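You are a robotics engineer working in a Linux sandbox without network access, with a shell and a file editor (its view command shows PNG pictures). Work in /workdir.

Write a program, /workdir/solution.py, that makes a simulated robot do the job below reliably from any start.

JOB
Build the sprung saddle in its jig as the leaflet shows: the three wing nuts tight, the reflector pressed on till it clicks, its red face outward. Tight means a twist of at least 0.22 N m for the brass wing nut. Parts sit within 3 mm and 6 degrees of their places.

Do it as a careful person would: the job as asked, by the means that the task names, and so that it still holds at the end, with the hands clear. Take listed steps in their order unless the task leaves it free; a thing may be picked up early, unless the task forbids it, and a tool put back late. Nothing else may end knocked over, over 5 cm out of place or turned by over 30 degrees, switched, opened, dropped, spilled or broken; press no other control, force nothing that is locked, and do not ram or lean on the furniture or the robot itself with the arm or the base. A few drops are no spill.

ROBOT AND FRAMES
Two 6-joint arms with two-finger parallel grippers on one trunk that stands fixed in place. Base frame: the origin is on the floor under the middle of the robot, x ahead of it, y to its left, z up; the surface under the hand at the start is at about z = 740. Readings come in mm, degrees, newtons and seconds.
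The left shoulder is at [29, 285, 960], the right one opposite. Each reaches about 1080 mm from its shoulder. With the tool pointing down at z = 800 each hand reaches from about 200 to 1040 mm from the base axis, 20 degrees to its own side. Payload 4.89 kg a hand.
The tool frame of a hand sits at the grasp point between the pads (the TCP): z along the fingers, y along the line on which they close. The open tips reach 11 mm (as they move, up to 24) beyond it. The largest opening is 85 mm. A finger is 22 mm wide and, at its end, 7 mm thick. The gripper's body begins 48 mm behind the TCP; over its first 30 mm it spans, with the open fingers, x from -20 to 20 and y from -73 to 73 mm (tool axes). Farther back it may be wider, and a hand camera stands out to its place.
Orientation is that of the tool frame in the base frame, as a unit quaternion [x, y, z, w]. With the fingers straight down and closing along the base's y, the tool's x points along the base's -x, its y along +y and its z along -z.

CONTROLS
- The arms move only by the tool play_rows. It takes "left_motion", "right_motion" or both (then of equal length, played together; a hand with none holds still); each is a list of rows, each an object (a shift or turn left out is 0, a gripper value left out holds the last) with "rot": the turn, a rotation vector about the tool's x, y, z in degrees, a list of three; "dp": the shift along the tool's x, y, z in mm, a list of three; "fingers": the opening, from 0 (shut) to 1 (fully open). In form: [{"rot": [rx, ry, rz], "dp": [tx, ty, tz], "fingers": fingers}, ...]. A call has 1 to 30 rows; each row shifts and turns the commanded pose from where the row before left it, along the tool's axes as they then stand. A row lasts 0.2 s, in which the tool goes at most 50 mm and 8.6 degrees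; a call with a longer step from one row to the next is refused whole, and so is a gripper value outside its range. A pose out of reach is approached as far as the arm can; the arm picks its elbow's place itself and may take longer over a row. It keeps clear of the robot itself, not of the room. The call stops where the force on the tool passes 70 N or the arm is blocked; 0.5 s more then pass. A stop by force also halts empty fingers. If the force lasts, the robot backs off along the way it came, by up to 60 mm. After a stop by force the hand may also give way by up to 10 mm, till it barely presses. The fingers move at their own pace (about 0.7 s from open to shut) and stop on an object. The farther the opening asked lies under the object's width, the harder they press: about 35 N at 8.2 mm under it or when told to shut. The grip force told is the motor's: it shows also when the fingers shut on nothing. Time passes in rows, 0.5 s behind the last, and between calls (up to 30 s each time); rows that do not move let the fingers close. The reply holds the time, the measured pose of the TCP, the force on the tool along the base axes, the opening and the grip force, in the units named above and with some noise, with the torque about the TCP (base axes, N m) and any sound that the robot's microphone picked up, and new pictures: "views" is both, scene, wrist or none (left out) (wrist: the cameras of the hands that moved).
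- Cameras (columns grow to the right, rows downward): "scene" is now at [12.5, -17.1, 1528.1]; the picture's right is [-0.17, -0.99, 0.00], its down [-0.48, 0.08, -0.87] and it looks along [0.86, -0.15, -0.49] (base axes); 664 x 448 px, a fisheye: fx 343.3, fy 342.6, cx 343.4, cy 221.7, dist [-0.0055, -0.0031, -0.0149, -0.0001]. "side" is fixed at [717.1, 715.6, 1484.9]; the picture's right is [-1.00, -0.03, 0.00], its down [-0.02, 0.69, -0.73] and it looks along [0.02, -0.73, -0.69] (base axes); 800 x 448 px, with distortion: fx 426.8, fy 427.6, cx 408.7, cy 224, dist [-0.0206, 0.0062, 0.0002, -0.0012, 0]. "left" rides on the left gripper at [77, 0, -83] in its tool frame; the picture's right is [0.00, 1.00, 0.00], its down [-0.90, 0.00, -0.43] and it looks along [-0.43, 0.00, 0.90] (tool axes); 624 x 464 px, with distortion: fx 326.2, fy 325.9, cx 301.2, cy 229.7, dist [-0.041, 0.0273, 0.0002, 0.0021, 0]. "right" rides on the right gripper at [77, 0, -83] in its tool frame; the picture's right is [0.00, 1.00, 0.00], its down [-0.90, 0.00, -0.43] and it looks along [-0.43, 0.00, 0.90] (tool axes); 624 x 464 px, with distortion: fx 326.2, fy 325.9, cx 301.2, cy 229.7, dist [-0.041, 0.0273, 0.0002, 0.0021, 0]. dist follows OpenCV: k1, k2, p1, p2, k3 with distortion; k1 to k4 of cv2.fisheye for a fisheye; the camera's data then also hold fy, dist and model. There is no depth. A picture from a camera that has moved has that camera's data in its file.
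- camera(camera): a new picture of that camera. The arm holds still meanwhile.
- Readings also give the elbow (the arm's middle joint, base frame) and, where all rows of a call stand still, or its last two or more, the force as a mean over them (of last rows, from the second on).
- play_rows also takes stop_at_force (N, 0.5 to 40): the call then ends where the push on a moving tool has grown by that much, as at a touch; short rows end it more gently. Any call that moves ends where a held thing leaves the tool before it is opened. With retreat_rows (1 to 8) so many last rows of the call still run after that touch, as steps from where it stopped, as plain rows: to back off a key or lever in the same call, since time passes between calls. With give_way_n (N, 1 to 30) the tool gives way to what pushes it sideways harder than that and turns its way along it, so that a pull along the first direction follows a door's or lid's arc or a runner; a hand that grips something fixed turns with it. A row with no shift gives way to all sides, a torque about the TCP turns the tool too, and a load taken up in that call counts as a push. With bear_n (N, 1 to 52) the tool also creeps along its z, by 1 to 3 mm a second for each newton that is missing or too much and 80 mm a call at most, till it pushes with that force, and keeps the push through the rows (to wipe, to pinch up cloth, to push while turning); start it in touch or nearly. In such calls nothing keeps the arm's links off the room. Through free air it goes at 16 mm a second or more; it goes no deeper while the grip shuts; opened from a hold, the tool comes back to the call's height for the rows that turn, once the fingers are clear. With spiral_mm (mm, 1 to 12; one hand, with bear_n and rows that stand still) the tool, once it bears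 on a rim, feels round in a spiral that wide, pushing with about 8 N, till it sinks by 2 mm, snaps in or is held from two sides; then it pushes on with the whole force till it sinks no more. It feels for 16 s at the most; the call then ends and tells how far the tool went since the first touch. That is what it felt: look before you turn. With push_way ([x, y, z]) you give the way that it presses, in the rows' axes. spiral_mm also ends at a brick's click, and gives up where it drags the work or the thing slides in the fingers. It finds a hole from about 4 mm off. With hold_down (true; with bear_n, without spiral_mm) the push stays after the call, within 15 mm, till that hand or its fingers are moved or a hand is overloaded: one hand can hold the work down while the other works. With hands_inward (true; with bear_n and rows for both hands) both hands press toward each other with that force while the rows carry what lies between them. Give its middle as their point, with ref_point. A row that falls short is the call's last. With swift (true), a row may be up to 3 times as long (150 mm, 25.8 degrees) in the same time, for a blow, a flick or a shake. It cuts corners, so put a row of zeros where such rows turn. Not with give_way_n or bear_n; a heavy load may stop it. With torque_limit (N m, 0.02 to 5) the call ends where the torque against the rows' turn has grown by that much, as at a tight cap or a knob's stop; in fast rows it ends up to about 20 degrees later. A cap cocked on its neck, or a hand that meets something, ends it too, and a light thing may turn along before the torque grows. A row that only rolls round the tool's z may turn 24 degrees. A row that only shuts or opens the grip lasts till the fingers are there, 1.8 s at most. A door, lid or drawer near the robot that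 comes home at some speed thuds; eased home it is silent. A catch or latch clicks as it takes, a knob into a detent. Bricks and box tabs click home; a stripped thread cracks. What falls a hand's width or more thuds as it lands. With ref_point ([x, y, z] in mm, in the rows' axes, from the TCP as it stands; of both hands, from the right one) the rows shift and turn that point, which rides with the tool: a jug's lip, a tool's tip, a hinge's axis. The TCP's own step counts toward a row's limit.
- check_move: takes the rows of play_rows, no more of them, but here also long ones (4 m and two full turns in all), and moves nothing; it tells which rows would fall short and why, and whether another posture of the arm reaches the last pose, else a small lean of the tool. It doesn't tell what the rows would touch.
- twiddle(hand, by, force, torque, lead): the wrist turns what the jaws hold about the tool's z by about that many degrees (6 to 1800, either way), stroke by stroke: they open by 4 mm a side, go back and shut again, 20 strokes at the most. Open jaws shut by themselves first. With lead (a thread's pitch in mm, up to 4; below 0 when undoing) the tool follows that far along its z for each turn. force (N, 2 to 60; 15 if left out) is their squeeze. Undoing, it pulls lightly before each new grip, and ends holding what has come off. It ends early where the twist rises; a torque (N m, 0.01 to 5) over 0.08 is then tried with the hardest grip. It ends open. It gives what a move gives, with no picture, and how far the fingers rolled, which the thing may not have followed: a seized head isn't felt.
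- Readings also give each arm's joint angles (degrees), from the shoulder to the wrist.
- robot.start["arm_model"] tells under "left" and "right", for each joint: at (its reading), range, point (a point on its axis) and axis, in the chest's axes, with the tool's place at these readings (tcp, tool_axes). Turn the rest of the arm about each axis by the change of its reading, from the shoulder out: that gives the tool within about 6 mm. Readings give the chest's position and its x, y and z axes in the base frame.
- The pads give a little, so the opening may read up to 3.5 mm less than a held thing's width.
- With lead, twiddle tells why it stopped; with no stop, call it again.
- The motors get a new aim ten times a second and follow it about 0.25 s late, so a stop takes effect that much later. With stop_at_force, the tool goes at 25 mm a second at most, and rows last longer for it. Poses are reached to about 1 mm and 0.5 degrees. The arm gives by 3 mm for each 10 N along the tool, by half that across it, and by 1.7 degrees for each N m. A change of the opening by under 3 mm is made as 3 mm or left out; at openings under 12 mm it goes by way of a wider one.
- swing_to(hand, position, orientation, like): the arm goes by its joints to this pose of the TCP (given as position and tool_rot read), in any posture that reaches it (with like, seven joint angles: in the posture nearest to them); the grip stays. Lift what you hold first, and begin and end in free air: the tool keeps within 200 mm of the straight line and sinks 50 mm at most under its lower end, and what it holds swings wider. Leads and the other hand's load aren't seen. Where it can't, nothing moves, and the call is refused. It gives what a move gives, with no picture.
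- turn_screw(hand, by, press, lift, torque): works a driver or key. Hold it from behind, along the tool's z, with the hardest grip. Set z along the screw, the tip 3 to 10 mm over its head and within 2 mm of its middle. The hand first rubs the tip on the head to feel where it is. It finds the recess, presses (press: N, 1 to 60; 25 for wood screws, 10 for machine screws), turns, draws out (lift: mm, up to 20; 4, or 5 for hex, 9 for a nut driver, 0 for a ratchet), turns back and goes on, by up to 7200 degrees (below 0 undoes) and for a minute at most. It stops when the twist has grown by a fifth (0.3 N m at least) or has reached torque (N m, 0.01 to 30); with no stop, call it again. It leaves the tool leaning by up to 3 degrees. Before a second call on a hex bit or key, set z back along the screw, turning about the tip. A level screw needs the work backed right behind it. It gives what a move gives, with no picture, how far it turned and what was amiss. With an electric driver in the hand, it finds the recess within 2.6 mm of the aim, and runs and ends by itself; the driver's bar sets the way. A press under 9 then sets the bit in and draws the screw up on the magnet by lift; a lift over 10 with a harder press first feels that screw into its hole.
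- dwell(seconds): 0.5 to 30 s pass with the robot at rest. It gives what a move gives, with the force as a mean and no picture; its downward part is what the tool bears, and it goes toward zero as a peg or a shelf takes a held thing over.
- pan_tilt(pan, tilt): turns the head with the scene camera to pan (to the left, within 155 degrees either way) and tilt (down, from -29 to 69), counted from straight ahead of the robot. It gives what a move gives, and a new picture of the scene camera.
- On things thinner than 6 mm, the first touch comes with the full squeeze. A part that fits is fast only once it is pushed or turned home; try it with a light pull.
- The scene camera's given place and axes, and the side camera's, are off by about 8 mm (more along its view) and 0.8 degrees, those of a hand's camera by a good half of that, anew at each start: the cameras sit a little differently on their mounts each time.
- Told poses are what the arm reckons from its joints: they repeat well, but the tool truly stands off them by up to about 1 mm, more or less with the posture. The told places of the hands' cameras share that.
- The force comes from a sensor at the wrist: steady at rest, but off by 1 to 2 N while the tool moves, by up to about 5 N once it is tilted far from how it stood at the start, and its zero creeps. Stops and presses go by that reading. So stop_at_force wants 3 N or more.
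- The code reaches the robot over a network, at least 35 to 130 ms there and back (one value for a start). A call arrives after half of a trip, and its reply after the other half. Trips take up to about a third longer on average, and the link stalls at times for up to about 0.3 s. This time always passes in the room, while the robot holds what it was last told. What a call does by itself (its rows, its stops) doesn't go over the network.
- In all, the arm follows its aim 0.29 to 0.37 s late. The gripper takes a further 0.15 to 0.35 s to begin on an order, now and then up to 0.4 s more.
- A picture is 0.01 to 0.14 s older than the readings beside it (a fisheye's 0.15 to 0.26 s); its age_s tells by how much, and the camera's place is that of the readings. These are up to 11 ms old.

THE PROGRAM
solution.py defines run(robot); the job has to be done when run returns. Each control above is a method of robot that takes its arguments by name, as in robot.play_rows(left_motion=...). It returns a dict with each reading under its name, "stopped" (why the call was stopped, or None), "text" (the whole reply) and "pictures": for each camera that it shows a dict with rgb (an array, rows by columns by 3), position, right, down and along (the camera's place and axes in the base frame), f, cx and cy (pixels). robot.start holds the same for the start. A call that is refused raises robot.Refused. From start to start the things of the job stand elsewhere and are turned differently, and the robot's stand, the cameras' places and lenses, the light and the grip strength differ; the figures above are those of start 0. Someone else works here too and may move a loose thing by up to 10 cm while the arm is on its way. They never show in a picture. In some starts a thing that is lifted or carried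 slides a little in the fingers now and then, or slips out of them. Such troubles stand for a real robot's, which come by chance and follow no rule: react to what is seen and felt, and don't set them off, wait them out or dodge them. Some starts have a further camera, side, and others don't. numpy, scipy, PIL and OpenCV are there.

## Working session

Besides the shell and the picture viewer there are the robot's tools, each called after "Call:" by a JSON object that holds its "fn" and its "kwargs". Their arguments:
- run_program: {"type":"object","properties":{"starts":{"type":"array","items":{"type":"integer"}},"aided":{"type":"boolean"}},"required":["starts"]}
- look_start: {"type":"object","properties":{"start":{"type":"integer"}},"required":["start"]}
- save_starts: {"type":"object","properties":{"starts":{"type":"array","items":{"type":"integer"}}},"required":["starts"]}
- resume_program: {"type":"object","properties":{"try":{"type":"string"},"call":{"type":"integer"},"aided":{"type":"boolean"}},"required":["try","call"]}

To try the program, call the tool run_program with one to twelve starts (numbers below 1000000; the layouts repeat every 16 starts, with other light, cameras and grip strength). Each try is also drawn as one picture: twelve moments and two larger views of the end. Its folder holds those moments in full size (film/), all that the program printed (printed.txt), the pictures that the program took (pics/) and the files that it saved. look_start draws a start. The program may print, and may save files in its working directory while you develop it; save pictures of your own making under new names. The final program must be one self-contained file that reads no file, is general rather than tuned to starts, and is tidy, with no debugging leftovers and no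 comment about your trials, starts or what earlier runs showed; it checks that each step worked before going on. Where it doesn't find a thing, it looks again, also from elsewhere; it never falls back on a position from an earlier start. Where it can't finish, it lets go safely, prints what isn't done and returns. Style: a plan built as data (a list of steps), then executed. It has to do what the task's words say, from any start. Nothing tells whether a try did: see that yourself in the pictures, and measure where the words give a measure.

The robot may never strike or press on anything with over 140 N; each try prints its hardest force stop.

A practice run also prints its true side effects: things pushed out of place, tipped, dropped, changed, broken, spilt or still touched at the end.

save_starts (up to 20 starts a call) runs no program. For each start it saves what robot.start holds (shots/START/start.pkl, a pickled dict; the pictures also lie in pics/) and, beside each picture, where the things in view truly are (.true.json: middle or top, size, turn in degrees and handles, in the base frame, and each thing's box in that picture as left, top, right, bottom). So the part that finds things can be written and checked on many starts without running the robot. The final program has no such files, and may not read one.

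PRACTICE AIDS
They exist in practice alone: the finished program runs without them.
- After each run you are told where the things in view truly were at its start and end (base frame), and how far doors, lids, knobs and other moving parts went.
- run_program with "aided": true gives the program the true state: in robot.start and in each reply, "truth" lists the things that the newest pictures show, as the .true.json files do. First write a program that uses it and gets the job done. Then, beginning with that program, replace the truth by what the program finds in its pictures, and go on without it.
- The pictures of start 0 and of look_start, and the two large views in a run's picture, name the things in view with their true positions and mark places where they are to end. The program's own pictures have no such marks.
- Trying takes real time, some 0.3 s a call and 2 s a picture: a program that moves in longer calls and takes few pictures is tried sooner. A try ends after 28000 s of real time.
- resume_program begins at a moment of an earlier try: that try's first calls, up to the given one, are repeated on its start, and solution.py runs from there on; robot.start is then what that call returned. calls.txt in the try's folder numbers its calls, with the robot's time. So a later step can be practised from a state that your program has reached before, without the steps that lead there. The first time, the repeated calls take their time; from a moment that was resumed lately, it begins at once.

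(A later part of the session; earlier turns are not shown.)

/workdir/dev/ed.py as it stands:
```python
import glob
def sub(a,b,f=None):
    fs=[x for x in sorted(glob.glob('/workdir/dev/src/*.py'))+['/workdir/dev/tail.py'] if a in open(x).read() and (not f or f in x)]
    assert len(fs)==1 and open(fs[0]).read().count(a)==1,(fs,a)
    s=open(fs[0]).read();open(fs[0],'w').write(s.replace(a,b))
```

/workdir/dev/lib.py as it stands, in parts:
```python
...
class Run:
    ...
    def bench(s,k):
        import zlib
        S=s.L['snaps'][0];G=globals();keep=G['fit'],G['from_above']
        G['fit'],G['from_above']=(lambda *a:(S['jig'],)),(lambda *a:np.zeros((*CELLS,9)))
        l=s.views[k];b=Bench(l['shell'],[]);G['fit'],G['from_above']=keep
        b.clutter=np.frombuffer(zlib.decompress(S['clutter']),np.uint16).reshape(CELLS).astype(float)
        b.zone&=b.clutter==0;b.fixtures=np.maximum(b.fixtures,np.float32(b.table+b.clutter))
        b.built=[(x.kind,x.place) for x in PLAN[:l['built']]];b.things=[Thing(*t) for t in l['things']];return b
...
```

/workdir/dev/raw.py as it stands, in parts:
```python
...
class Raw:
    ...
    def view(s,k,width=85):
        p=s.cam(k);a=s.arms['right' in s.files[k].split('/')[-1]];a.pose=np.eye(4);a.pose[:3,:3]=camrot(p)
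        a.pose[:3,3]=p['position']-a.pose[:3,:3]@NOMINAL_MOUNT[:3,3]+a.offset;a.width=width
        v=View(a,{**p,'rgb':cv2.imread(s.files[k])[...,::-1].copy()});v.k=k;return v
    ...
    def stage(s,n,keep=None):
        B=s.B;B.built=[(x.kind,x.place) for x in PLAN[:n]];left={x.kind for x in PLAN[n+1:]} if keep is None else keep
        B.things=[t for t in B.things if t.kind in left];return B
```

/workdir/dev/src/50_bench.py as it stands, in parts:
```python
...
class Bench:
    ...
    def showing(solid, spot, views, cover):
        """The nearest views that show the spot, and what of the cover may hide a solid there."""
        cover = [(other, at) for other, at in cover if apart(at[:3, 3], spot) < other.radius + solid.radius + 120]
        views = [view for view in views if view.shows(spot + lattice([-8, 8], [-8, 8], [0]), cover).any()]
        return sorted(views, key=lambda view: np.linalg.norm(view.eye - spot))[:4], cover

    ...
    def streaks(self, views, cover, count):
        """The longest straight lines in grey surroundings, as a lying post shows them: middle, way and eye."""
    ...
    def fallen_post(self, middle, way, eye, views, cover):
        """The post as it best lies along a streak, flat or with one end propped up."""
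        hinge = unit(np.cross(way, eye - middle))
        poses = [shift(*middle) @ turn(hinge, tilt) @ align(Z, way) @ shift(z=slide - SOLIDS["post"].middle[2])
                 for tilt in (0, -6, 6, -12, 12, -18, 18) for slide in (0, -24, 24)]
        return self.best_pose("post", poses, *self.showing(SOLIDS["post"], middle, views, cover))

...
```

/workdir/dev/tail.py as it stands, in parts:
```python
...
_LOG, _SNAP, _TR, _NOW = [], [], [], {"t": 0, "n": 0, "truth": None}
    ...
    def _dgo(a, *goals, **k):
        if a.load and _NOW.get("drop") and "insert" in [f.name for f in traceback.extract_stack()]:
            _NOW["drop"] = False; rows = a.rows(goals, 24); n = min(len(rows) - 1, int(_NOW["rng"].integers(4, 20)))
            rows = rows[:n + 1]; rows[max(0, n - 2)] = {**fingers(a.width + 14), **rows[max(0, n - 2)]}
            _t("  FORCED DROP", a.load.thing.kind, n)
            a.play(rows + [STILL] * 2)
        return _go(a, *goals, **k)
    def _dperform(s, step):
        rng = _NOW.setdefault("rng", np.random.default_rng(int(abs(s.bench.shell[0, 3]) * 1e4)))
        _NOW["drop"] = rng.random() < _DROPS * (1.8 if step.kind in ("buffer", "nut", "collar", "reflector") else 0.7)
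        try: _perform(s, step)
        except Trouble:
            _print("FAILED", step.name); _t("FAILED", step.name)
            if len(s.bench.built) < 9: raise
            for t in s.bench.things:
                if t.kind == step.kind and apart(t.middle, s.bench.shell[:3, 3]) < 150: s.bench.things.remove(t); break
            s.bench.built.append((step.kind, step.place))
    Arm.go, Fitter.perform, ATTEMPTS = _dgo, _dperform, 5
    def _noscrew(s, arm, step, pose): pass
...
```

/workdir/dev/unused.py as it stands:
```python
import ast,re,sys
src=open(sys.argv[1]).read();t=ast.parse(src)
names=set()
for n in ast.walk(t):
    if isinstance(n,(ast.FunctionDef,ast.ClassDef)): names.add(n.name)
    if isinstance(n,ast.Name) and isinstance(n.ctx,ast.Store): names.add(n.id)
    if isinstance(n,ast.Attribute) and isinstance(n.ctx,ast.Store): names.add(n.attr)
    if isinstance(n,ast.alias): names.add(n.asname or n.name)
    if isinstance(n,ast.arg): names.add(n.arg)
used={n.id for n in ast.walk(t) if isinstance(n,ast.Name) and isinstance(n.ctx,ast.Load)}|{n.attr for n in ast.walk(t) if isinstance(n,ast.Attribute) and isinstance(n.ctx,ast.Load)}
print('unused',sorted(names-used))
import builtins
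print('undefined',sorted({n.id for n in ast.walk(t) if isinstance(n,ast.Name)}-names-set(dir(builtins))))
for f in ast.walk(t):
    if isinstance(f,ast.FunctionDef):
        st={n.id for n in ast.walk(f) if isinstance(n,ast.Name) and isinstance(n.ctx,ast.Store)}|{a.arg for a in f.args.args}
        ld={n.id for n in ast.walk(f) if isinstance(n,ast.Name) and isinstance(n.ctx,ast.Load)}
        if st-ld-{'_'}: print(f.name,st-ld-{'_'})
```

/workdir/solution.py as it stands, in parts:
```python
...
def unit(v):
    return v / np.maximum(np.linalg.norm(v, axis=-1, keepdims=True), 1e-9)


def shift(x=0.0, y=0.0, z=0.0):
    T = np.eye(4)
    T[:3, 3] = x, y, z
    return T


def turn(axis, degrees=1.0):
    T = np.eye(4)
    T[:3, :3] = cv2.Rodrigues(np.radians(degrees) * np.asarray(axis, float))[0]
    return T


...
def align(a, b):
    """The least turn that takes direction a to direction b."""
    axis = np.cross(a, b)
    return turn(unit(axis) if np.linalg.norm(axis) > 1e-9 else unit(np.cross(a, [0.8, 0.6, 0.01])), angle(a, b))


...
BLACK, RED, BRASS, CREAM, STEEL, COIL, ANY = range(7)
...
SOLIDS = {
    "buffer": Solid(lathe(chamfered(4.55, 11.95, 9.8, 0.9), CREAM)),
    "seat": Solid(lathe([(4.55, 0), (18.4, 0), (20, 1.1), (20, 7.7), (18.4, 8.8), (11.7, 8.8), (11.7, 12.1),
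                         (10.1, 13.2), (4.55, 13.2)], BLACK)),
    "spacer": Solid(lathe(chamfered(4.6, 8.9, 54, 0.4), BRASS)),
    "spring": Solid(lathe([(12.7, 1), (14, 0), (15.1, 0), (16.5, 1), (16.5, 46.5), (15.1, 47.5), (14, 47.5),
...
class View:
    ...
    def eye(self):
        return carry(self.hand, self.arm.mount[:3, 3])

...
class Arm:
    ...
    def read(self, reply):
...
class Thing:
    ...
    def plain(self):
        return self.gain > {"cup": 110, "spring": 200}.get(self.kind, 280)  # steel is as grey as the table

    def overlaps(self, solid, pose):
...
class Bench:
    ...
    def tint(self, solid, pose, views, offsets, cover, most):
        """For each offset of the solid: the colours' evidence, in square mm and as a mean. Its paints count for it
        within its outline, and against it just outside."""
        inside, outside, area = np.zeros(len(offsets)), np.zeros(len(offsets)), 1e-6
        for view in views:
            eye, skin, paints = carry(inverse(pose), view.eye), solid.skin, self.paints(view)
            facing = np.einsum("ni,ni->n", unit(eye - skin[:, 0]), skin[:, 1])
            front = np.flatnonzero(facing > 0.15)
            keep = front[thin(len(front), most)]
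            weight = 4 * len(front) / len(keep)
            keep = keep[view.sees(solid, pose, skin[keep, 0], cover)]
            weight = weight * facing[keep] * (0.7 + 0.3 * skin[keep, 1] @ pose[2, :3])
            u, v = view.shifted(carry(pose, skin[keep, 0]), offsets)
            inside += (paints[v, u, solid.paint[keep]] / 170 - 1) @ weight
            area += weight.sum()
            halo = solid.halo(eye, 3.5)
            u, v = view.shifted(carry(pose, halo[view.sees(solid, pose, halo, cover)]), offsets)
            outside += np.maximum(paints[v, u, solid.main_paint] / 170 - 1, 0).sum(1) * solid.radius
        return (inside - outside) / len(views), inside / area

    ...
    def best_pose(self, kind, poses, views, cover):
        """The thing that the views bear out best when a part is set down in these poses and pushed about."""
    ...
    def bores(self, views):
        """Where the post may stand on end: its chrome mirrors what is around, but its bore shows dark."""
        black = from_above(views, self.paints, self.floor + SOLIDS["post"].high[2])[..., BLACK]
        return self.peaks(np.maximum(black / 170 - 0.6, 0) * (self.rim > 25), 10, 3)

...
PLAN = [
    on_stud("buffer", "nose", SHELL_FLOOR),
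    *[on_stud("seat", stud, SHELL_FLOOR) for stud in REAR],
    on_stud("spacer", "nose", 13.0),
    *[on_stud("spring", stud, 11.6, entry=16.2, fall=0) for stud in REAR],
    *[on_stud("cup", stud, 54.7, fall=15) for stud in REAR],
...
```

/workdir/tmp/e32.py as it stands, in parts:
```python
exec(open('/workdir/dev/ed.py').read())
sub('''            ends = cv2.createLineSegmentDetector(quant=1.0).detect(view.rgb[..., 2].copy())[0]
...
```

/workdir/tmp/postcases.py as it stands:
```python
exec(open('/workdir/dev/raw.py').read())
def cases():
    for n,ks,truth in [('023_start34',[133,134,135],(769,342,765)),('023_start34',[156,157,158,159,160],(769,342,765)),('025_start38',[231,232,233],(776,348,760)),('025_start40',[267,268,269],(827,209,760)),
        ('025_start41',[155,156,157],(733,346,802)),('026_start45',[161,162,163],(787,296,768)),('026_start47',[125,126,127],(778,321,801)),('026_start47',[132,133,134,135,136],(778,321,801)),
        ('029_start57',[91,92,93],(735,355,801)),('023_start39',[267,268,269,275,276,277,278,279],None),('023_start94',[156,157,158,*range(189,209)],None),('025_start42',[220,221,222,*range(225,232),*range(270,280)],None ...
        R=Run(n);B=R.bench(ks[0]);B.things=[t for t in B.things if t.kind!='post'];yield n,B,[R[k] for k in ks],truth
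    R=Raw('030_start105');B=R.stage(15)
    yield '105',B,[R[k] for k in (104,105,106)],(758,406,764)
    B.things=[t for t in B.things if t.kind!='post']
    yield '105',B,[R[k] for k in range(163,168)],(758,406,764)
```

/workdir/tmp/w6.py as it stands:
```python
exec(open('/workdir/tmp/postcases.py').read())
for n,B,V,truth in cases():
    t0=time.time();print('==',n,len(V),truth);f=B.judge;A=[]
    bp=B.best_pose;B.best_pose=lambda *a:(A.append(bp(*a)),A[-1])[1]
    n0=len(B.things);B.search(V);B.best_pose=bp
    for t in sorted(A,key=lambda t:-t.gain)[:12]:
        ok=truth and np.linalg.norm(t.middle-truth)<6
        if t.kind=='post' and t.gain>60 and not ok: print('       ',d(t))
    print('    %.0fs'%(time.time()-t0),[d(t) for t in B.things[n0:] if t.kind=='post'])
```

```bash
cd /workdir; cat > tmp/e33.py <<'E'
exec(open('/workdir/dev/ed.py').read())
sub('''        return self.gain > {"cup": 110, "spring": 200}.get(self.kind, 280)  # steel is as grey as the table
''','''        least_gain = {"cup": 110, "spring": 200}.get(self.kind, 280)  # steel is as grey as the table
        return self.gain > least_gain and (self.kind != "post" or self.colour > 0.07)
''')
sub('''        """For each offset of the solid: the colours' evidence, in square mm and as a mean. Its paints count for it
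        within its outline, and against it just outside. Chrome may have any colour, but not where it mirrors the room."""''','''        """For each offset of the solid: the colours' evidence, in square mm and as a mean. Its paints count for it
        within its outline, and against it just outside. Chrome takes any colour, but mirrors the ceiling in grey."""''')
sub('''        rng = _NOW.setdefault("rng", np.random.default_rng(int(abs(s.bench.shell[0, 3]) * 1e4)))''','''        rng = _NOW.setdefault("rng", np.random.default_rng(int(abs(s.bench.shell[0, 3]) * 1e4 + _DROPS * 1e4)))''')
sub('''int(_NOW["rng"].integers(4, 20))''','''int(_NOW["rng"].integers(4, 20 if _DROPS < 2 else 10))''')
E
python tmp/e33.py; sed -n '376,396p' runs/030_start105/calls.txt | tr '\n' ';'
cat > dev/mkraw.py <<'E'
# mkraw.py run built call upto: a development build that resumes a run that kept no log
exec(open('/workdir/dev/raw.py').read());import zlib,base64
R=Raw(sys.argv[1]);n=int(sys.argv[2]);B=R.stage(n,{x.kind for x in PLAN[n:]})
S=dict(n=int(sys.argv[3]),t=0,arms=[(a.mount,a.offset,np.eye(4)) for a in R.arms],busy=0,shell=B.shell,jig=B.jig,clutter=zlib.compress(np.uint16(B.clutter).tobytes()),built=n,things=[(t.kind,t.pose,0) for t in B.things])
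src=''.join(open(f).read() for f in sorted(glob.glob('/workdir/dev/src/*.py')))
open('/workdir/solution.py','w').write(src+f'\n_RESUME, _UPTO, _DROPS = {base64.b64encode(pickle.dumps(S)).decode()!r}, {sys.argv[4]}, {os.environ.get("DROPS",0)}\n'+open('/workdir/dev/tail.py').read())
E
python dev/mkraw.py 030_start105 15 392 18; tail -c 300 solution.py
```

```text
376 968.6 s play_rows;377 970.1 s play_rows;378 971.0 s play_rows;379 973.5 s play_rows;380 977.5 s play_rows;381 980.1 s play_rows;382 981.6 s play_rows;383 983.6 s play_rows;384 986.7 s play_rows;385 988.2 s play_rows;386 989.9 s play_rows;387 991.4 s play_rows;388 992.3 s play_rows;389 995.0 s play_rows;390 997.6 s play_rows;391 1001.1 s play_rows;392 1003.3 s play_rows;393 1005.0 s play_rows;394 1020.7 s play_rows;395 1023.0 s play_rows;396 1025.1 s play_rows;le[_S["built"] if _RESUME else 0:_UPTO]
    try: _run(robot)
    except Exception: _print(traceback.format_exc()[-1200:]); _t(traceback.format_exc())
    finally:
        _dump()
        _print("end", _NOW["t"], "built", _NOW["F"].bench and len(_NOW["F"].bench.built), "pictures", len(_LOG), _use())
```

```bash
cd /workdir; python dev/mkraw.py 030_start105 15 379 18
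```

```text
(no output)
```

Call:
{"fn": "resume_program", "kwargs": {"try": "030_start105", "call": 379, "aided": true}}

```text
start 105: the program ran to its end; ended at 1117 s after 60 calls; force stops 0; side effects: none; picture: runs/031_start105/film.png
truly, at the start (base frame, mm): rubber spring seat middle [731.0, -413.0, 752.0], turned -13.0 degrees; coil spring middle [886.0, -166.0, 773.0], turned 86.0 degrees; spring cup middle [831.0, -218.0, 755.0], turned 79.0 degrees; rubber spring seat middle [692.0, -270.0, 755.0], turned 24.0 degrees; coil spring middle [804.0, -445.0, 757.0], turned 174.0 degrees; spring cup middle [871.0, -326.0, 755.0], turned -42.0 degrees; cream rubber buffer middle [726.0, 169.0, 754.0], turned -19.0 degrees; cream rubber buffer middle [514.0, 225.0, 745.0], turned 69.0 degrees; cream rubber buffer middle [788.0, 185.0, 754.0], turned -90.0 degrees; cream rubber buffer middle [784.0, 234.0, 754.0], turned -160.0 degrees; brass nose spacer middle [788.0, 347.0, 776.0], turned 52.0 degrees; black saddle frame middle [902.0, 279.0, 766.0], turned -90.0 degrees; seat post middle [735.0, 355.0, 801.0], turned -90.0 degrees; red post collar middle [601.0, 203.0, 747.0], turned -92.0 degrees; brass wing nut middle [756.0, -191.0, 760.0], turned -4.0 degrees; brass wing nut middle [970.0, -412.0, 754.0], turned -116.0 degrees
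truly, at the end (base frame, mm): rubber spring seat middle [874.0, -59.0, 758.0], turned 89.0 degrees; coil spring middle [875.0, -59.0, 784.0], turned 88.0 degrees; spring cup middle [785.0, -58.0, 810.0], turned 91.0 degrees; rubber spring seat middle [784.0, -57.0, 758.0], turned 36.0 degrees; coil spring middle [785.0, -57.0, 784.0], turned 150.0 degrees; spring cup middle [875.0, -59.0, 810.0], turned -30.0 degrees; cream rubber buffer middle [874.0, -59.0, 824.0], turned -35.0 degrees; cream rubber buffer middle [831.0, 90.0, 825.0], turned 51.0 degrees; cream rubber buffer middle [784.0, -58.0, 824.0], turned -105.0 degrees; cream rubber buffer middle [832.0, 90.0, 757.0], turned -176.0 degrees; brass nose spacer middle [832.0, 90.0, 789.0], turned 18.0 degrees; black saddle frame middle [830.0, -3.0, 833.0], turned -91.0 degrees; seat post middle [830.0, 3.0, 872.0], turned 12.0 degrees; red post collar middle [830.0, 3.0, 857.0], turned -90.0 degrees; brass wing nut middle [832.0, 90.0, 841.0], turned -60.0 degrees; brass wing nut middle [874.0, -59.0, 840.0], turned -65.0 degrees
990 Trouble: the post left the left hand
end 1116.6 built 18 pictures 20 cpu 20 real 2951 mem 241
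```

```bash
cd /workdir; grep -v "     fit" runs/031_start105/trace.txt | cut -c1-170 | head -24; DROPS=2.1 python dev/mkraw.py 030_start105 15 379 16
```

```text
 973.5 c379 == post in the socket cpu 3 real 2644 mem 151
 973.5 c379   choose left post [734.9 355.7 800.9] tilt 1 cost 7 direct True lean 10 yaw 0 open 40
 982.0 c382   inspect True post [734.9 355.6 800.4] tilt 0 [-0.1  0.6 -0.6]
 982.0 c382   grip left post [734.9 355.6 800.4] tilt 0 cost 3 direct False lean 10 yaw -0 open 40 
 986.8 c384     feel short 0.0 F [1.  1.6 0.4] w 40.2 lean 10 at [731.9 355.3 852.5]
 988.2 c385    gripped 22.0 43.5 [0.6 2.  0.6] [-0.24 -0.29  0.57]
 989.9 c386    STOP stopped in row 6 (left hand): the held thing left the tool; the commanded pose is now the measured one
 989.9 c386   TROUBLE the post left the left hand
 997.6 c390   sight None
 997.6 c390   MISSING {'post': 1}
1004.9 c393   search 3 {} left {} ['post [717.7 278.9 760. ] tilt 92 0.51 1589']
1004.9 c393   choose left post [717.7 278.9 760. ] tilt 88 cost 35 direct True lean 52 yaw -101 open 40
1017.9 c395   inspect True post [717.7 279.2 759. ] tilt 90 [-0.3  0.2 -1. ]
1017.9 c395   grip left post [717.7 279.2 759. ] tilt 90 cost 21 direct False lean 50 yaw -102 open 40 
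1024.2 c397     feel short 0.0 F [ 0.6  2.8 -2. ] w 40.2 lean 50 at [715.3 266.6 773. ]
1025.5 c398    gripped 21.7 44.1 [ 1.5  2.6 -1.4] [ 0.26 -0.84  0.5 ]
1031.2 c399    held 21.7 43.4 [ 2.  -0.7  0. ]
1035.3 c401     feel short 4.87 F [-0.3  0.9  0.6] w 21.7 lean 41 at [817.5   7.5 884.9]
1039.5 c404   sight [0.22 0.26 0.31]
1039.5 c404 == collar on the socket cpu 15 real 2778 mem 241
1039.5 c404   choose left collar [601.9 203.7 746.7] tilt 1 cost 18 direct True lean 10 yaw -15 open 52
1045.2 c406   inspect True collar [602.3 202.9 745.9] tilt 0 [ 1.3 -0.1 -1.1]
1045.2 c406   grip left collar [602.3 202.9 745.9] tilt 0 cost 5 direct False lean 10 yaw -15 open 52 
1050.6 c408     feel short 0.0 F [0.4 0.7 0.5] w 52.1 lean 10 at [599.9 203.8 765.4]
```

```bash
cd /workdir; cat > tmp/e34.py <<'E'
exec(open('/workdir/dev/ed.py').read())
sub('''            _NOW["drop"] = False; rows''','''            _NOW["drop"] -= 1; rows''')
sub('''np.random.default_rng(int(abs(s.bench.shell[0, 3]) * 1e4 + _DROPS * 1e4)))''','''np.random.default_rng(int(abs(s.bench.shell[0, 3]) * 1e4) if _DROPS < 2 else None))''')
sub('''        _NOW["drop"] = rng.random() < _DROPS * (1.8 if step.kind in ("buffer", "nut", "collar", "reflector") else 0.7)''','''        _NOW["drop"] = int(_DROPS) or int(rng.random() < _DROPS * (1.8 if step.kind in ("buffer", "nut", "collar", "reflector") else 0.7))''')
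sub('''20 if _DROPS < 2 else 10''','''20 if _DROPS < 2 else 9''')
sub('''_dgo, _dperform, 5''','''_dgo, _dperform, 5 if _DROPS < 2 else 6''')
E
python tmp/e34.py; DROPS=3 python dev/mkraw.py 030_start105 15 379 16
```

```text
(no output)
```

Call:
{"fn": "resume_program", "kwargs": {"try": "030_start105", "call": 379, "aided": true}}

```text
start 105: the program ran to its end; ended at 1112 s after 53 calls; force stops 0; side effects: none; picture: runs/032_start105/film.png
truly, at the start (base frame, mm): rubber spring seat middle [731.0, -413.0, 752.0], turned -13.0 degrees; coil spring middle [886.0, -166.0, 773.0], turned 86.0 degrees; spring cup middle [831.0, -218.0, 755.0], turned 79.0 degrees; rubber spring seat middle [692.0, -270.0, 755.0], turned 24.0 degrees; coil spring middle [804.0, -445.0, 757.0], turned 174.0 degrees; spring cup middle [871.0, -326.0, 755.0], turned -42.0 degrees; cream rubber buffer middle [726.0, 169.0, 754.0], turned -19.0 degrees; cream rubber buffer middle [514.0, 225.0, 745.0], turned 69.0 degrees; cream rubber buffer middle [788.0, 185.0, 754.0], turned -90.0 degrees; cream rubber buffer middle [784.0, 234.0, 754.0], turned -160.0 degrees; brass nose spacer middle [788.0, 347.0, 776.0], turned 52.0 degrees; black saddle frame middle [902.0, 279.0, 766.0], turned -90.0 degrees; seat post middle [735.0, 355.0, 801.0], turned -90.0 degrees; red post collar middle [601.0, 203.0, 747.0], turned -92.0 degrees; brass wing nut middle [756.0, -191.0, 760.0], turned -4.0 degrees; brass wing nut middle [970.0, -412.0, 754.0], turned -116.0 degrees
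truly, at the end (base frame, mm): rubber spring seat middle [875.0, -59.0, 758.0], turned 89.0 degrees; coil spring middle [875.0, -58.0, 784.0], turned 88.0 degrees; spring cup middle [785.0, -57.0, 810.0], turned 91.0 degrees; rubber spring seat middle [785.0, -57.0, 758.0], turned 37.0 degrees; coil spring middle [785.0, -57.0, 784.0], turned 150.0 degrees; spring cup middle [875.0, -59.0, 810.0], turned -30.0 degrees; cream rubber buffer middle [874.0, -59.0, 824.0], turned -35.0 degrees; cream rubber buffer middle [831.0, 90.0, 825.0], turned 52.0 degrees; cream rubber buffer middle [784.0, -58.0, 824.0], turned -105.0 degrees; cream rubber buffer middle [832.0, 90.0, 757.0], turned -176.0 degrees; brass nose spacer middle [832.0, 91.0, 789.0], turned 18.0 degrees; black saddle frame middle [830.0, -3.0, 833.0], turned -91.0 degrees; seat post middle [831.0, 4.0, 872.0], turned -140.0 degrees; red post collar middle [601.0, 203.0, 747.0], turned -92.0 degrees; brass wing nut middle [831.0, 90.0, 841.0], turned -60.0 degrees; brass wing nut middle [874.0, -59.0, 840.0], turned -65.0 degrees
991 Trouble: the post left the left hand
1025 Trouble: the post left the left hand
1060 Trouble: the post left the left hand
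end 1111.7 built 16 pictures 25 cpu 29 real 256 mem 252
```

Call:
{"fn": "resume_program", "kwargs": {"try": "030_start105", "call": 379, "aided": true}}

```text
start 105: the program ran to its end; ended at 1122 s after 55 calls; force stops 0; side effects: none; picture: runs/033_start105/film.png
truly, at the start (base frame, mm): rubber spring seat middle [731.0, -413.0, 752.0], turned -13.0 degrees; coil spring middle [886.0, -166.0, 773.0], turned 86.0 degrees; spring cup middle [831.0, -218.0, 755.0], turned 79.0 degrees; rubber spring seat middle [692.0, -270.0, 755.0], turned 24.0 degrees; coil spring middle [804.0, -445.0, 757.0], turned 174.0 degrees; spring cup middle [871.0, -326.0, 755.0], turned -42.0 degrees; cream rubber buffer middle [726.0, 169.0, 754.0], turned -19.0 degrees; cream rubber buffer middle [514.0, 225.0, 745.0], turned 69.0 degrees; cream rubber buffer middle [788.0, 185.0, 754.0], turned -90.0 degrees; cream rubber buffer middle [784.0, 234.0, 754.0], turned -160.0 degrees; brass nose spacer middle [788.0, 347.0, 776.0], turned 52.0 degrees; black saddle frame middle [902.0, 279.0, 766.0], turned -90.0 degrees; seat post middle [735.0, 355.0, 801.0], turned -90.0 degrees; red post collar middle [601.0, 203.0, 747.0], turned -92.0 degrees; brass wing nut middle [756.0, -191.0, 760.0], turned -4.0 degrees; brass wing nut middle [970.0, -412.0, 754.0], turned -116.0 degrees
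truly, at the end (base frame, mm): rubber spring seat middle [875.0, -59.0, 758.0], turned 89.0 degrees; coil spring middle [875.0, -58.0, 784.0], turned 88.0 degrees; spring cup middle [785.0, -57.0, 810.0], turned 91.0 degrees; rubber spring seat middle [785.0, -57.0, 758.0], turned 37.0 degrees; coil spring middle [785.0, -57.0, 784.0], turned 150.0 degrees; spring cup middle [875.0, -59.0, 810.0], turned -30.0 degrees; cream rubber buffer middle [874.0, -58.0, 824.0], turned -35.0 degrees; cream rubber buffer middle [831.0, 90.0, 825.0], turned 52.0 degrees; cream rubber buffer middle [784.0, -58.0, 824.0], turned -105.0 degrees; cream rubber buffer middle [832.0, 90.0, 757.0], turned -176.0 degrees; brass nose spacer middle [832.0, 91.0, 789.0], turned 18.0 degrees; black saddle frame middle [830.0, -3.0, 833.0], turned -91.0 degrees; seat post middle [830.0, 4.0, 872.0], turned -113.0 degrees; red post collar middle [601.0, 203.0, 747.0], turned -92.0 degrees; brass wing nut middle [831.0, 90.0, 841.0], turned -60.0 degrees; brass wing nut middle [874.0, -59.0, 840.0], turned -65.0 degrees
990 Trouble: the post left the left hand
1025 Trouble: the post left the left hand
1064 Trouble: the post left the left hand
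end 1121.7 built 16 pictures 25 cpu 27 real 262 mem 242
```

```bash
cd /workdir; for r in 032 033; do echo $r; grep -h "DROP\|TROUBLE\|search\|inspect\|  sight\|set_down\|FAILED" runs/${r}_start105/trace.txt | grep -v "     fit"| cut -c1-150 | head -40; done
```

```text
032
 981.9 c382   inspect True post [735.  355.5 800.4] tilt 0 [ 0.   0.5 -0.6]
 988.1 c385   FORCED DROP post 7
 991.0 c386   TROUBLE the post left the left hand
 998.3 c390   sight None
1005.4 c393   search 3 {} left {} ['post [655.4 365.2 756.1] tilt 97 0.45 1105']
1015.8 c395   inspect True post [655.4 364.9 756.3] tilt 84 [ 0.4 -0.1 -0.7]
1023.0 c398   FORCED DROP post 5
1025.3 c399   TROUBLE the post left the left hand
1032.8 c403   sight None
1040.1 c406   search 3 {} left {} ['post [661.5 365.  756.9] tilt 97 0.53 1386']
1050.5 c408   inspect True post [661.5 365.1 756.9] tilt 83 [ 0.5  0.1 -0.1]
1057.8 c411   FORCED DROP post 6
1060.3 c412   TROUBLE the post left the left hand
1068.0 c416   sight None
1075.3 c419   search 3 {} left {} ['post [651.4 361.7 756. ] tilt 83 0.53 1442']
1085.2 c421   inspect True post [651.5 361.5 756.3] tilt 84 [ 0.5  0.5 -0.7]
1108.1 c431   sight [0.25 0.41 0.7 ]
033
 982.0 c382   inspect True post [734.9 355.5 800.4] tilt 0 [-0.1  0.5 -0.6]
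 988.2 c385   FORCED DROP post 5
 990.5 c386   TROUBLE the post left the left hand
 998.0 c390   sight None
1005.1 c393   search 3 {} left {} ['post [727.4 348.3 802. ] tilt 13 0.66 1775']
1016.9 c395   inspect True post [727.1 348.1 801.9] tilt 13 [ 0.1  0.1 -0.1]
1023.1 c398   FORCED DROP post 5
1025.4 c399   TROUBLE the post left the left hand
1034.1 c403   sight None
1041.2 c406   search 3 {} left {} ['post [763.5 402.  764.1] tilt 75 0.57 1461']
1053.9 c408   inspect True post [763.4 401.8 764.6] tilt 105 [ 0.4 -0.2  0.6]
1061.9 c411   FORCED DROP post 4
1064.0 c412   TROUBLE the post left the left hand
1072.5 c416   sight None
1079.8 c419   search 3 {} left {} ['post [756.7 395.  765.6] tilt 73 0.53 1407']
1095.0 c422   inspect True post [756.2 396.3 765.5] tilt 72 [-0.8  1.3 -0.5]
1117.8 c433   sight [-0.04  0.01  0.44]
```

```bash
cd /workdir; sed -n '/def spots/,$p' dev/src/50_bench.py; awk 'length>120 {print FILENAME": "FNR": "length}' dev/src/*.py; cat dev/src/*.py > solution.py; python dev/unused.py solution.py; cp solution.py tmp/final_034.py
```

```text
    def spots(self, solid, paints, above, count):
        """Where the map shows patches of these paints that are about as large as the solid."""
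        strength = np.float32(np.maximum(above[..., paints].max(2) / 170 - 0.6, 0) * above[..., -2] / 255)
        return self.peaks(strength, min(solid.radius, 35), count)

    def peaks(self, strength, size, count):
        strength = blur(strength * self.zone, size / 2.5 / CELL)
        peaks = np.flatnonzero((strength == cv2.dilate(strength, disc(6))) & (strength > 0.03))
        return MAP[peaks[np.argsort(-strength.ravel()[peaks])[:count]]]

    def bores(self, views):
        """Where the post may stand on end: its chrome mirrors what is around, but its bore shows dark."""
        black = from_above(views, self.paints, self.floor + SOLIDS["post"].high[2])[..., BLACK]
        return self.peaks(np.maximum(black / 170 - 0.6, 0) * (self.rim > 25), 10, 3)

    def streaks(self, views, cover, count):
        """The longest straight lines in grey surroundings, as a lying post shows them: middle, way and eye."""
        lines = []
        for view in views:
            ends = cv2.createLineSegmentDetector(quant=1.0).detect(view.rgb[..., 2].copy())[0].reshape(-1, 2, 2)
            on_brink = np.abs(self.brink[cells(view.at_height(ends, self.table + 6))]).max(1) < 7
            for a, b in view.at_height(ends, self.table + 22)[~on_brink]:
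                if 25 < apart(a, b) < 125 and apart(a, view.eye) < 350:
                    way, points = unit(b - a), np.linspace(a, b, 8)
                    points = np.concatenate([points + side * np.cross(Z, way) for side in (-4, 4)])
                    colourful = sample(self.paints(view), view.project(points))[:, -1] / 255
                    grey = np.mean(view.shows(points, cover) * self.zone[cells(points)] * (1 - colourful))
                    lines.append((apart(a, b) * (grey - 0.45), (a + b) / 2, way, view.eye))
        chosen = []
        for worth, middle, way, eye in sorted(lines, key=lambda line: -line[0]):
            if worth > 3 and all(apart(middle, other) > 15 or abs(way @ along) < 0.99 for other, along, _ in chosen):
                chosen.append((middle, way, eye))
        return chosen[:count]

    def fallen_post(self, middle, way, eye, views, cover):
        """The post as it best lies along a streak, flat or with one end propped up."""
        hinge = unit(np.cross(way, eye - middle))
        poses = [shift(*middle) @ turn(hinge, tilt) @ align(Z, way) @ shift(z=slide - SOLIDS["post"].middle[2])
                 for tilt in (0, -6, 6, -12, 12, -18, 18) for slide in (0, -24, 24)]
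        return self.best_pose("post", poses, *self.showing(SOLIDS["post"], middle, views, cover))

    def admits(self, thing):
        """Whether there is room for a thing, and it has not twice been sought there in vain."""
        doubts = sum(other.kind == thing.kind and apart(other.middle, thing.middle) < 12 for other in self.doubted)
        return doubts < 2 and not any(thing.overlaps(*other) for other in self.solids())

    def search(self, views, faint=False):
        """Adds to the things those of the missing ones that the views show, the clearest first."""
        above, wanted, found = from_above(views, self.paints, self.floor + 8, self.assembly()), self.missing(), {}
        for spare, least in ((2, 0.45), (5, 0.35), (8, 0.0)):
            cover, taken = self.solids(), np.zeros(CELLS, np.float32)
            for solid, pose in cover:
                if pose[2, 3] < self.shell[2, 3] + 50:
                    stamp(taken, solid, pose)
            above[cv2.dilate(taken, disc(2)) > self.floor + 1.5] = 0
            for kind in +wanted:
                solid = SOLIDS[kind]
                spots = self.spots(solid, list(set(solid.paint) - {ANY}) or [ANY], above, wanted[kind] + spare)
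                if kind == "post":
                    spots = [self.holder] if spare == 2 else self.bores(views)
                    for middle, way, eye in self.streaks(views, cover, 8) if spare == 5 else []:
                        found[(kind, *middle)] = self.fallen_post(middle, way, eye, views, cover)
                elif faint and spare == 8:
                    spots = [*spots, *self.spots(solid, [ANY], above, 6)]
                for spot in spots:
                    if (kind, *spot) not in found:
                        found[(kind, *spot)] = self.identify(kind, spot, views, cover)
            for thing in sorted(found.values(), key=lambda thing: -thing.gain):
                shown = thing.likely and thing.share > least and (faint or thing.plain) and thing.exposure > 0.7
                if wanted[thing.kind] and shown and self.admits(thing):
                    self.things.append(thing)
                    wanted[thing.kind] -= 1
unused ['_', '__init__', 'run']
undefined ['refusal']
```

```bash
cd /workdir; cat > tmp/e35.py <<'E'
exec(open('/workdir/dev/ed.py').read())
sub('''as a lying post shows them: middle, way and eye."""''','''as a lying post shows them: middle, way and view."""''')
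sub('''(a + b) / 2, way, view.eye))''','''(a + b) / 2, way, view))''')
sub('''        for worth, middle, way, eye in sorted''','''        for worth, middle, way, view in sorted''')
sub('''                chosen.append((middle, way, eye))''','''                chosen.append((middle, way, view))''')
sub('''    def fallen_post(self, middle, way, eye, views, cover):
        """The post as it best lies along a streak, flat or with one end propped up."""
        hinge = unit(np.cross(way, eye - middle))
        poses = [shift(*middle) @ turn(hinge, tilt) @ align(Z, way) @ shift(z=slide - SOLIDS["post"].middle[2])
                 for tilt in (0, -6, 6, -12, 12, -18, 18) for slide in (0, -24, 24)]
        return self.best_pose("post", poses, *self.showing(SOLIDS["post"], middle, views, cover))
''','''    def fallen_post(self, streak, views, cover):
        """The post as it best lies along a streak, flat or with one end propped up."""
        solid, (middle, way, view) = SOLIDS["post"], streak
        views, cover = self.showing(solid, middle, views, cover)
        hinge = unit(np.cross(way, view.eye - middle))
        poses = [shift(*middle) @ turn(hinge, tilt) @ align(Z, way) @ shift(z=slide - solid.middle[2])
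                 for tilt in (0, -6, 6, -12, 12, -18, 18) for slide in (0, -24, 24)]
        return self.best_pose("post", poses, views or [view], cover)
''')
sub('''                solid = SOLIDS[kind]
                spots = self.spots(solid, list(set(solid.paint) - {ANY}) or [ANY], above, wanted[kind] + spare)
                if kind == "post":
                    spots = [self.holder] if spare == 2 else self.bores(views)
                    for middle, way, eye in self.streaks(views, cover, 8) if spare == 5 else []:
                        found[(kind, *middle)] = self.fallen_post(middle, way, eye, views, cover)
                elif faint and spare == 8:
                    spots = [*spots, *self.spots(solid, [ANY], above, 6)]
''','''                solid = SOLIDS[kind]
                if kind == "post":
                    spots = [self.holder] if spare == 2 else self.bores(views)
                    for streak in self.streaks(views, cover, 8) if spare == 5 else []:
                        found[(kind, *streak[0])] = self.fallen_post(streak, views, cover)
                else:
                    spots = self.spots(solid, list(set(solid.paint) - {ANY}), above, wanted[kind] + spare)
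                    if faint and spare == 8:
                        spots = [*spots, *self.spots(solid, [ANY], above, 6)]
''')
E
python tmp/e35.py; python tmp/w6.py | grep -v "^        post"; python dev/det.py s 029_start60 029_start63;  awk 'length>120 {print FILENAME": "FNR": "length}' dev/src/*.py; cat dev/src/*.py > solution.py; python dev/unused.py solution.py; cp solution.py tmp/final_034.py
```

```text
== 023_start34 3 (769, 342, 765)
    6s ['post [769. 342. 764.] tilt 74 yaw -119 s 0.49 g 1139 c 0.20 e 3.0']
== 023_start34 5 (769, 342, 765)
    7s ['post [769. 342. 765.] tilt 105 yaw 61 s 0.46 g 1007 c 0.20 e 3.9']
== 025_start38 3 (776, 348, 760)
    6s ['post [776. 348. 759.] tilt 89 yaw 68 s 0.49 g 1249 c 0.15 e 2.0']
== 025_start40 3 (827, 209, 760)
    5s ['post [827. 209. 760.] tilt 91 yaw -117 s 0.47 g 1052 c 0.22 e 2.5']
== 025_start41 3 (733, 346, 802)
    1s ['post [732. 347. 801.] tilt 12 yaw -92 s 0.60 g 1465 c 0.21 e 2.0']
== 026_start45 3 (787, 296, 768)
    6s ['post [787. 295. 769.] tilt 81 yaw 163 s 0.58 g 1716 c 0.23 e 3.0']
== 026_start47 3 (778, 321, 801)
    6s ['post [778. 321. 801.] tilt 0 yaw 141 s 0.57 g 1210 c 0.09 e 2.0']
== 026_start47 5 (778, 321, 801)
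    6s []
== 029_start57 3 (735, 355, 801)
    1s ['post [735. 354. 801.] tilt 0 yaw 28 s 0.60 g 1514 c 0.20 e 3.0']
== 023_start39 8 None
    7s []
== 023_start94 23 None
    12s []
== 025_start42 20 None
    11s []
== 105 3 (758, 406, 764)
    5s ['post [758. 407. 764.] tilt 75 yaw -118 s 0.53 g 1307 c 0.19 e 3.0']
== 105 5 (758, 406, 764)
    5s ['post [758. 407. 763.] tilt 75 yaw -117 s 0.48 g 1147 c 0.20 e 4.0']
== 029_start60
  survey 29s {}
== 029_start63
  survey 41s {}
unused ['_', '__init__', 'run']
undefined ['refusal']
```

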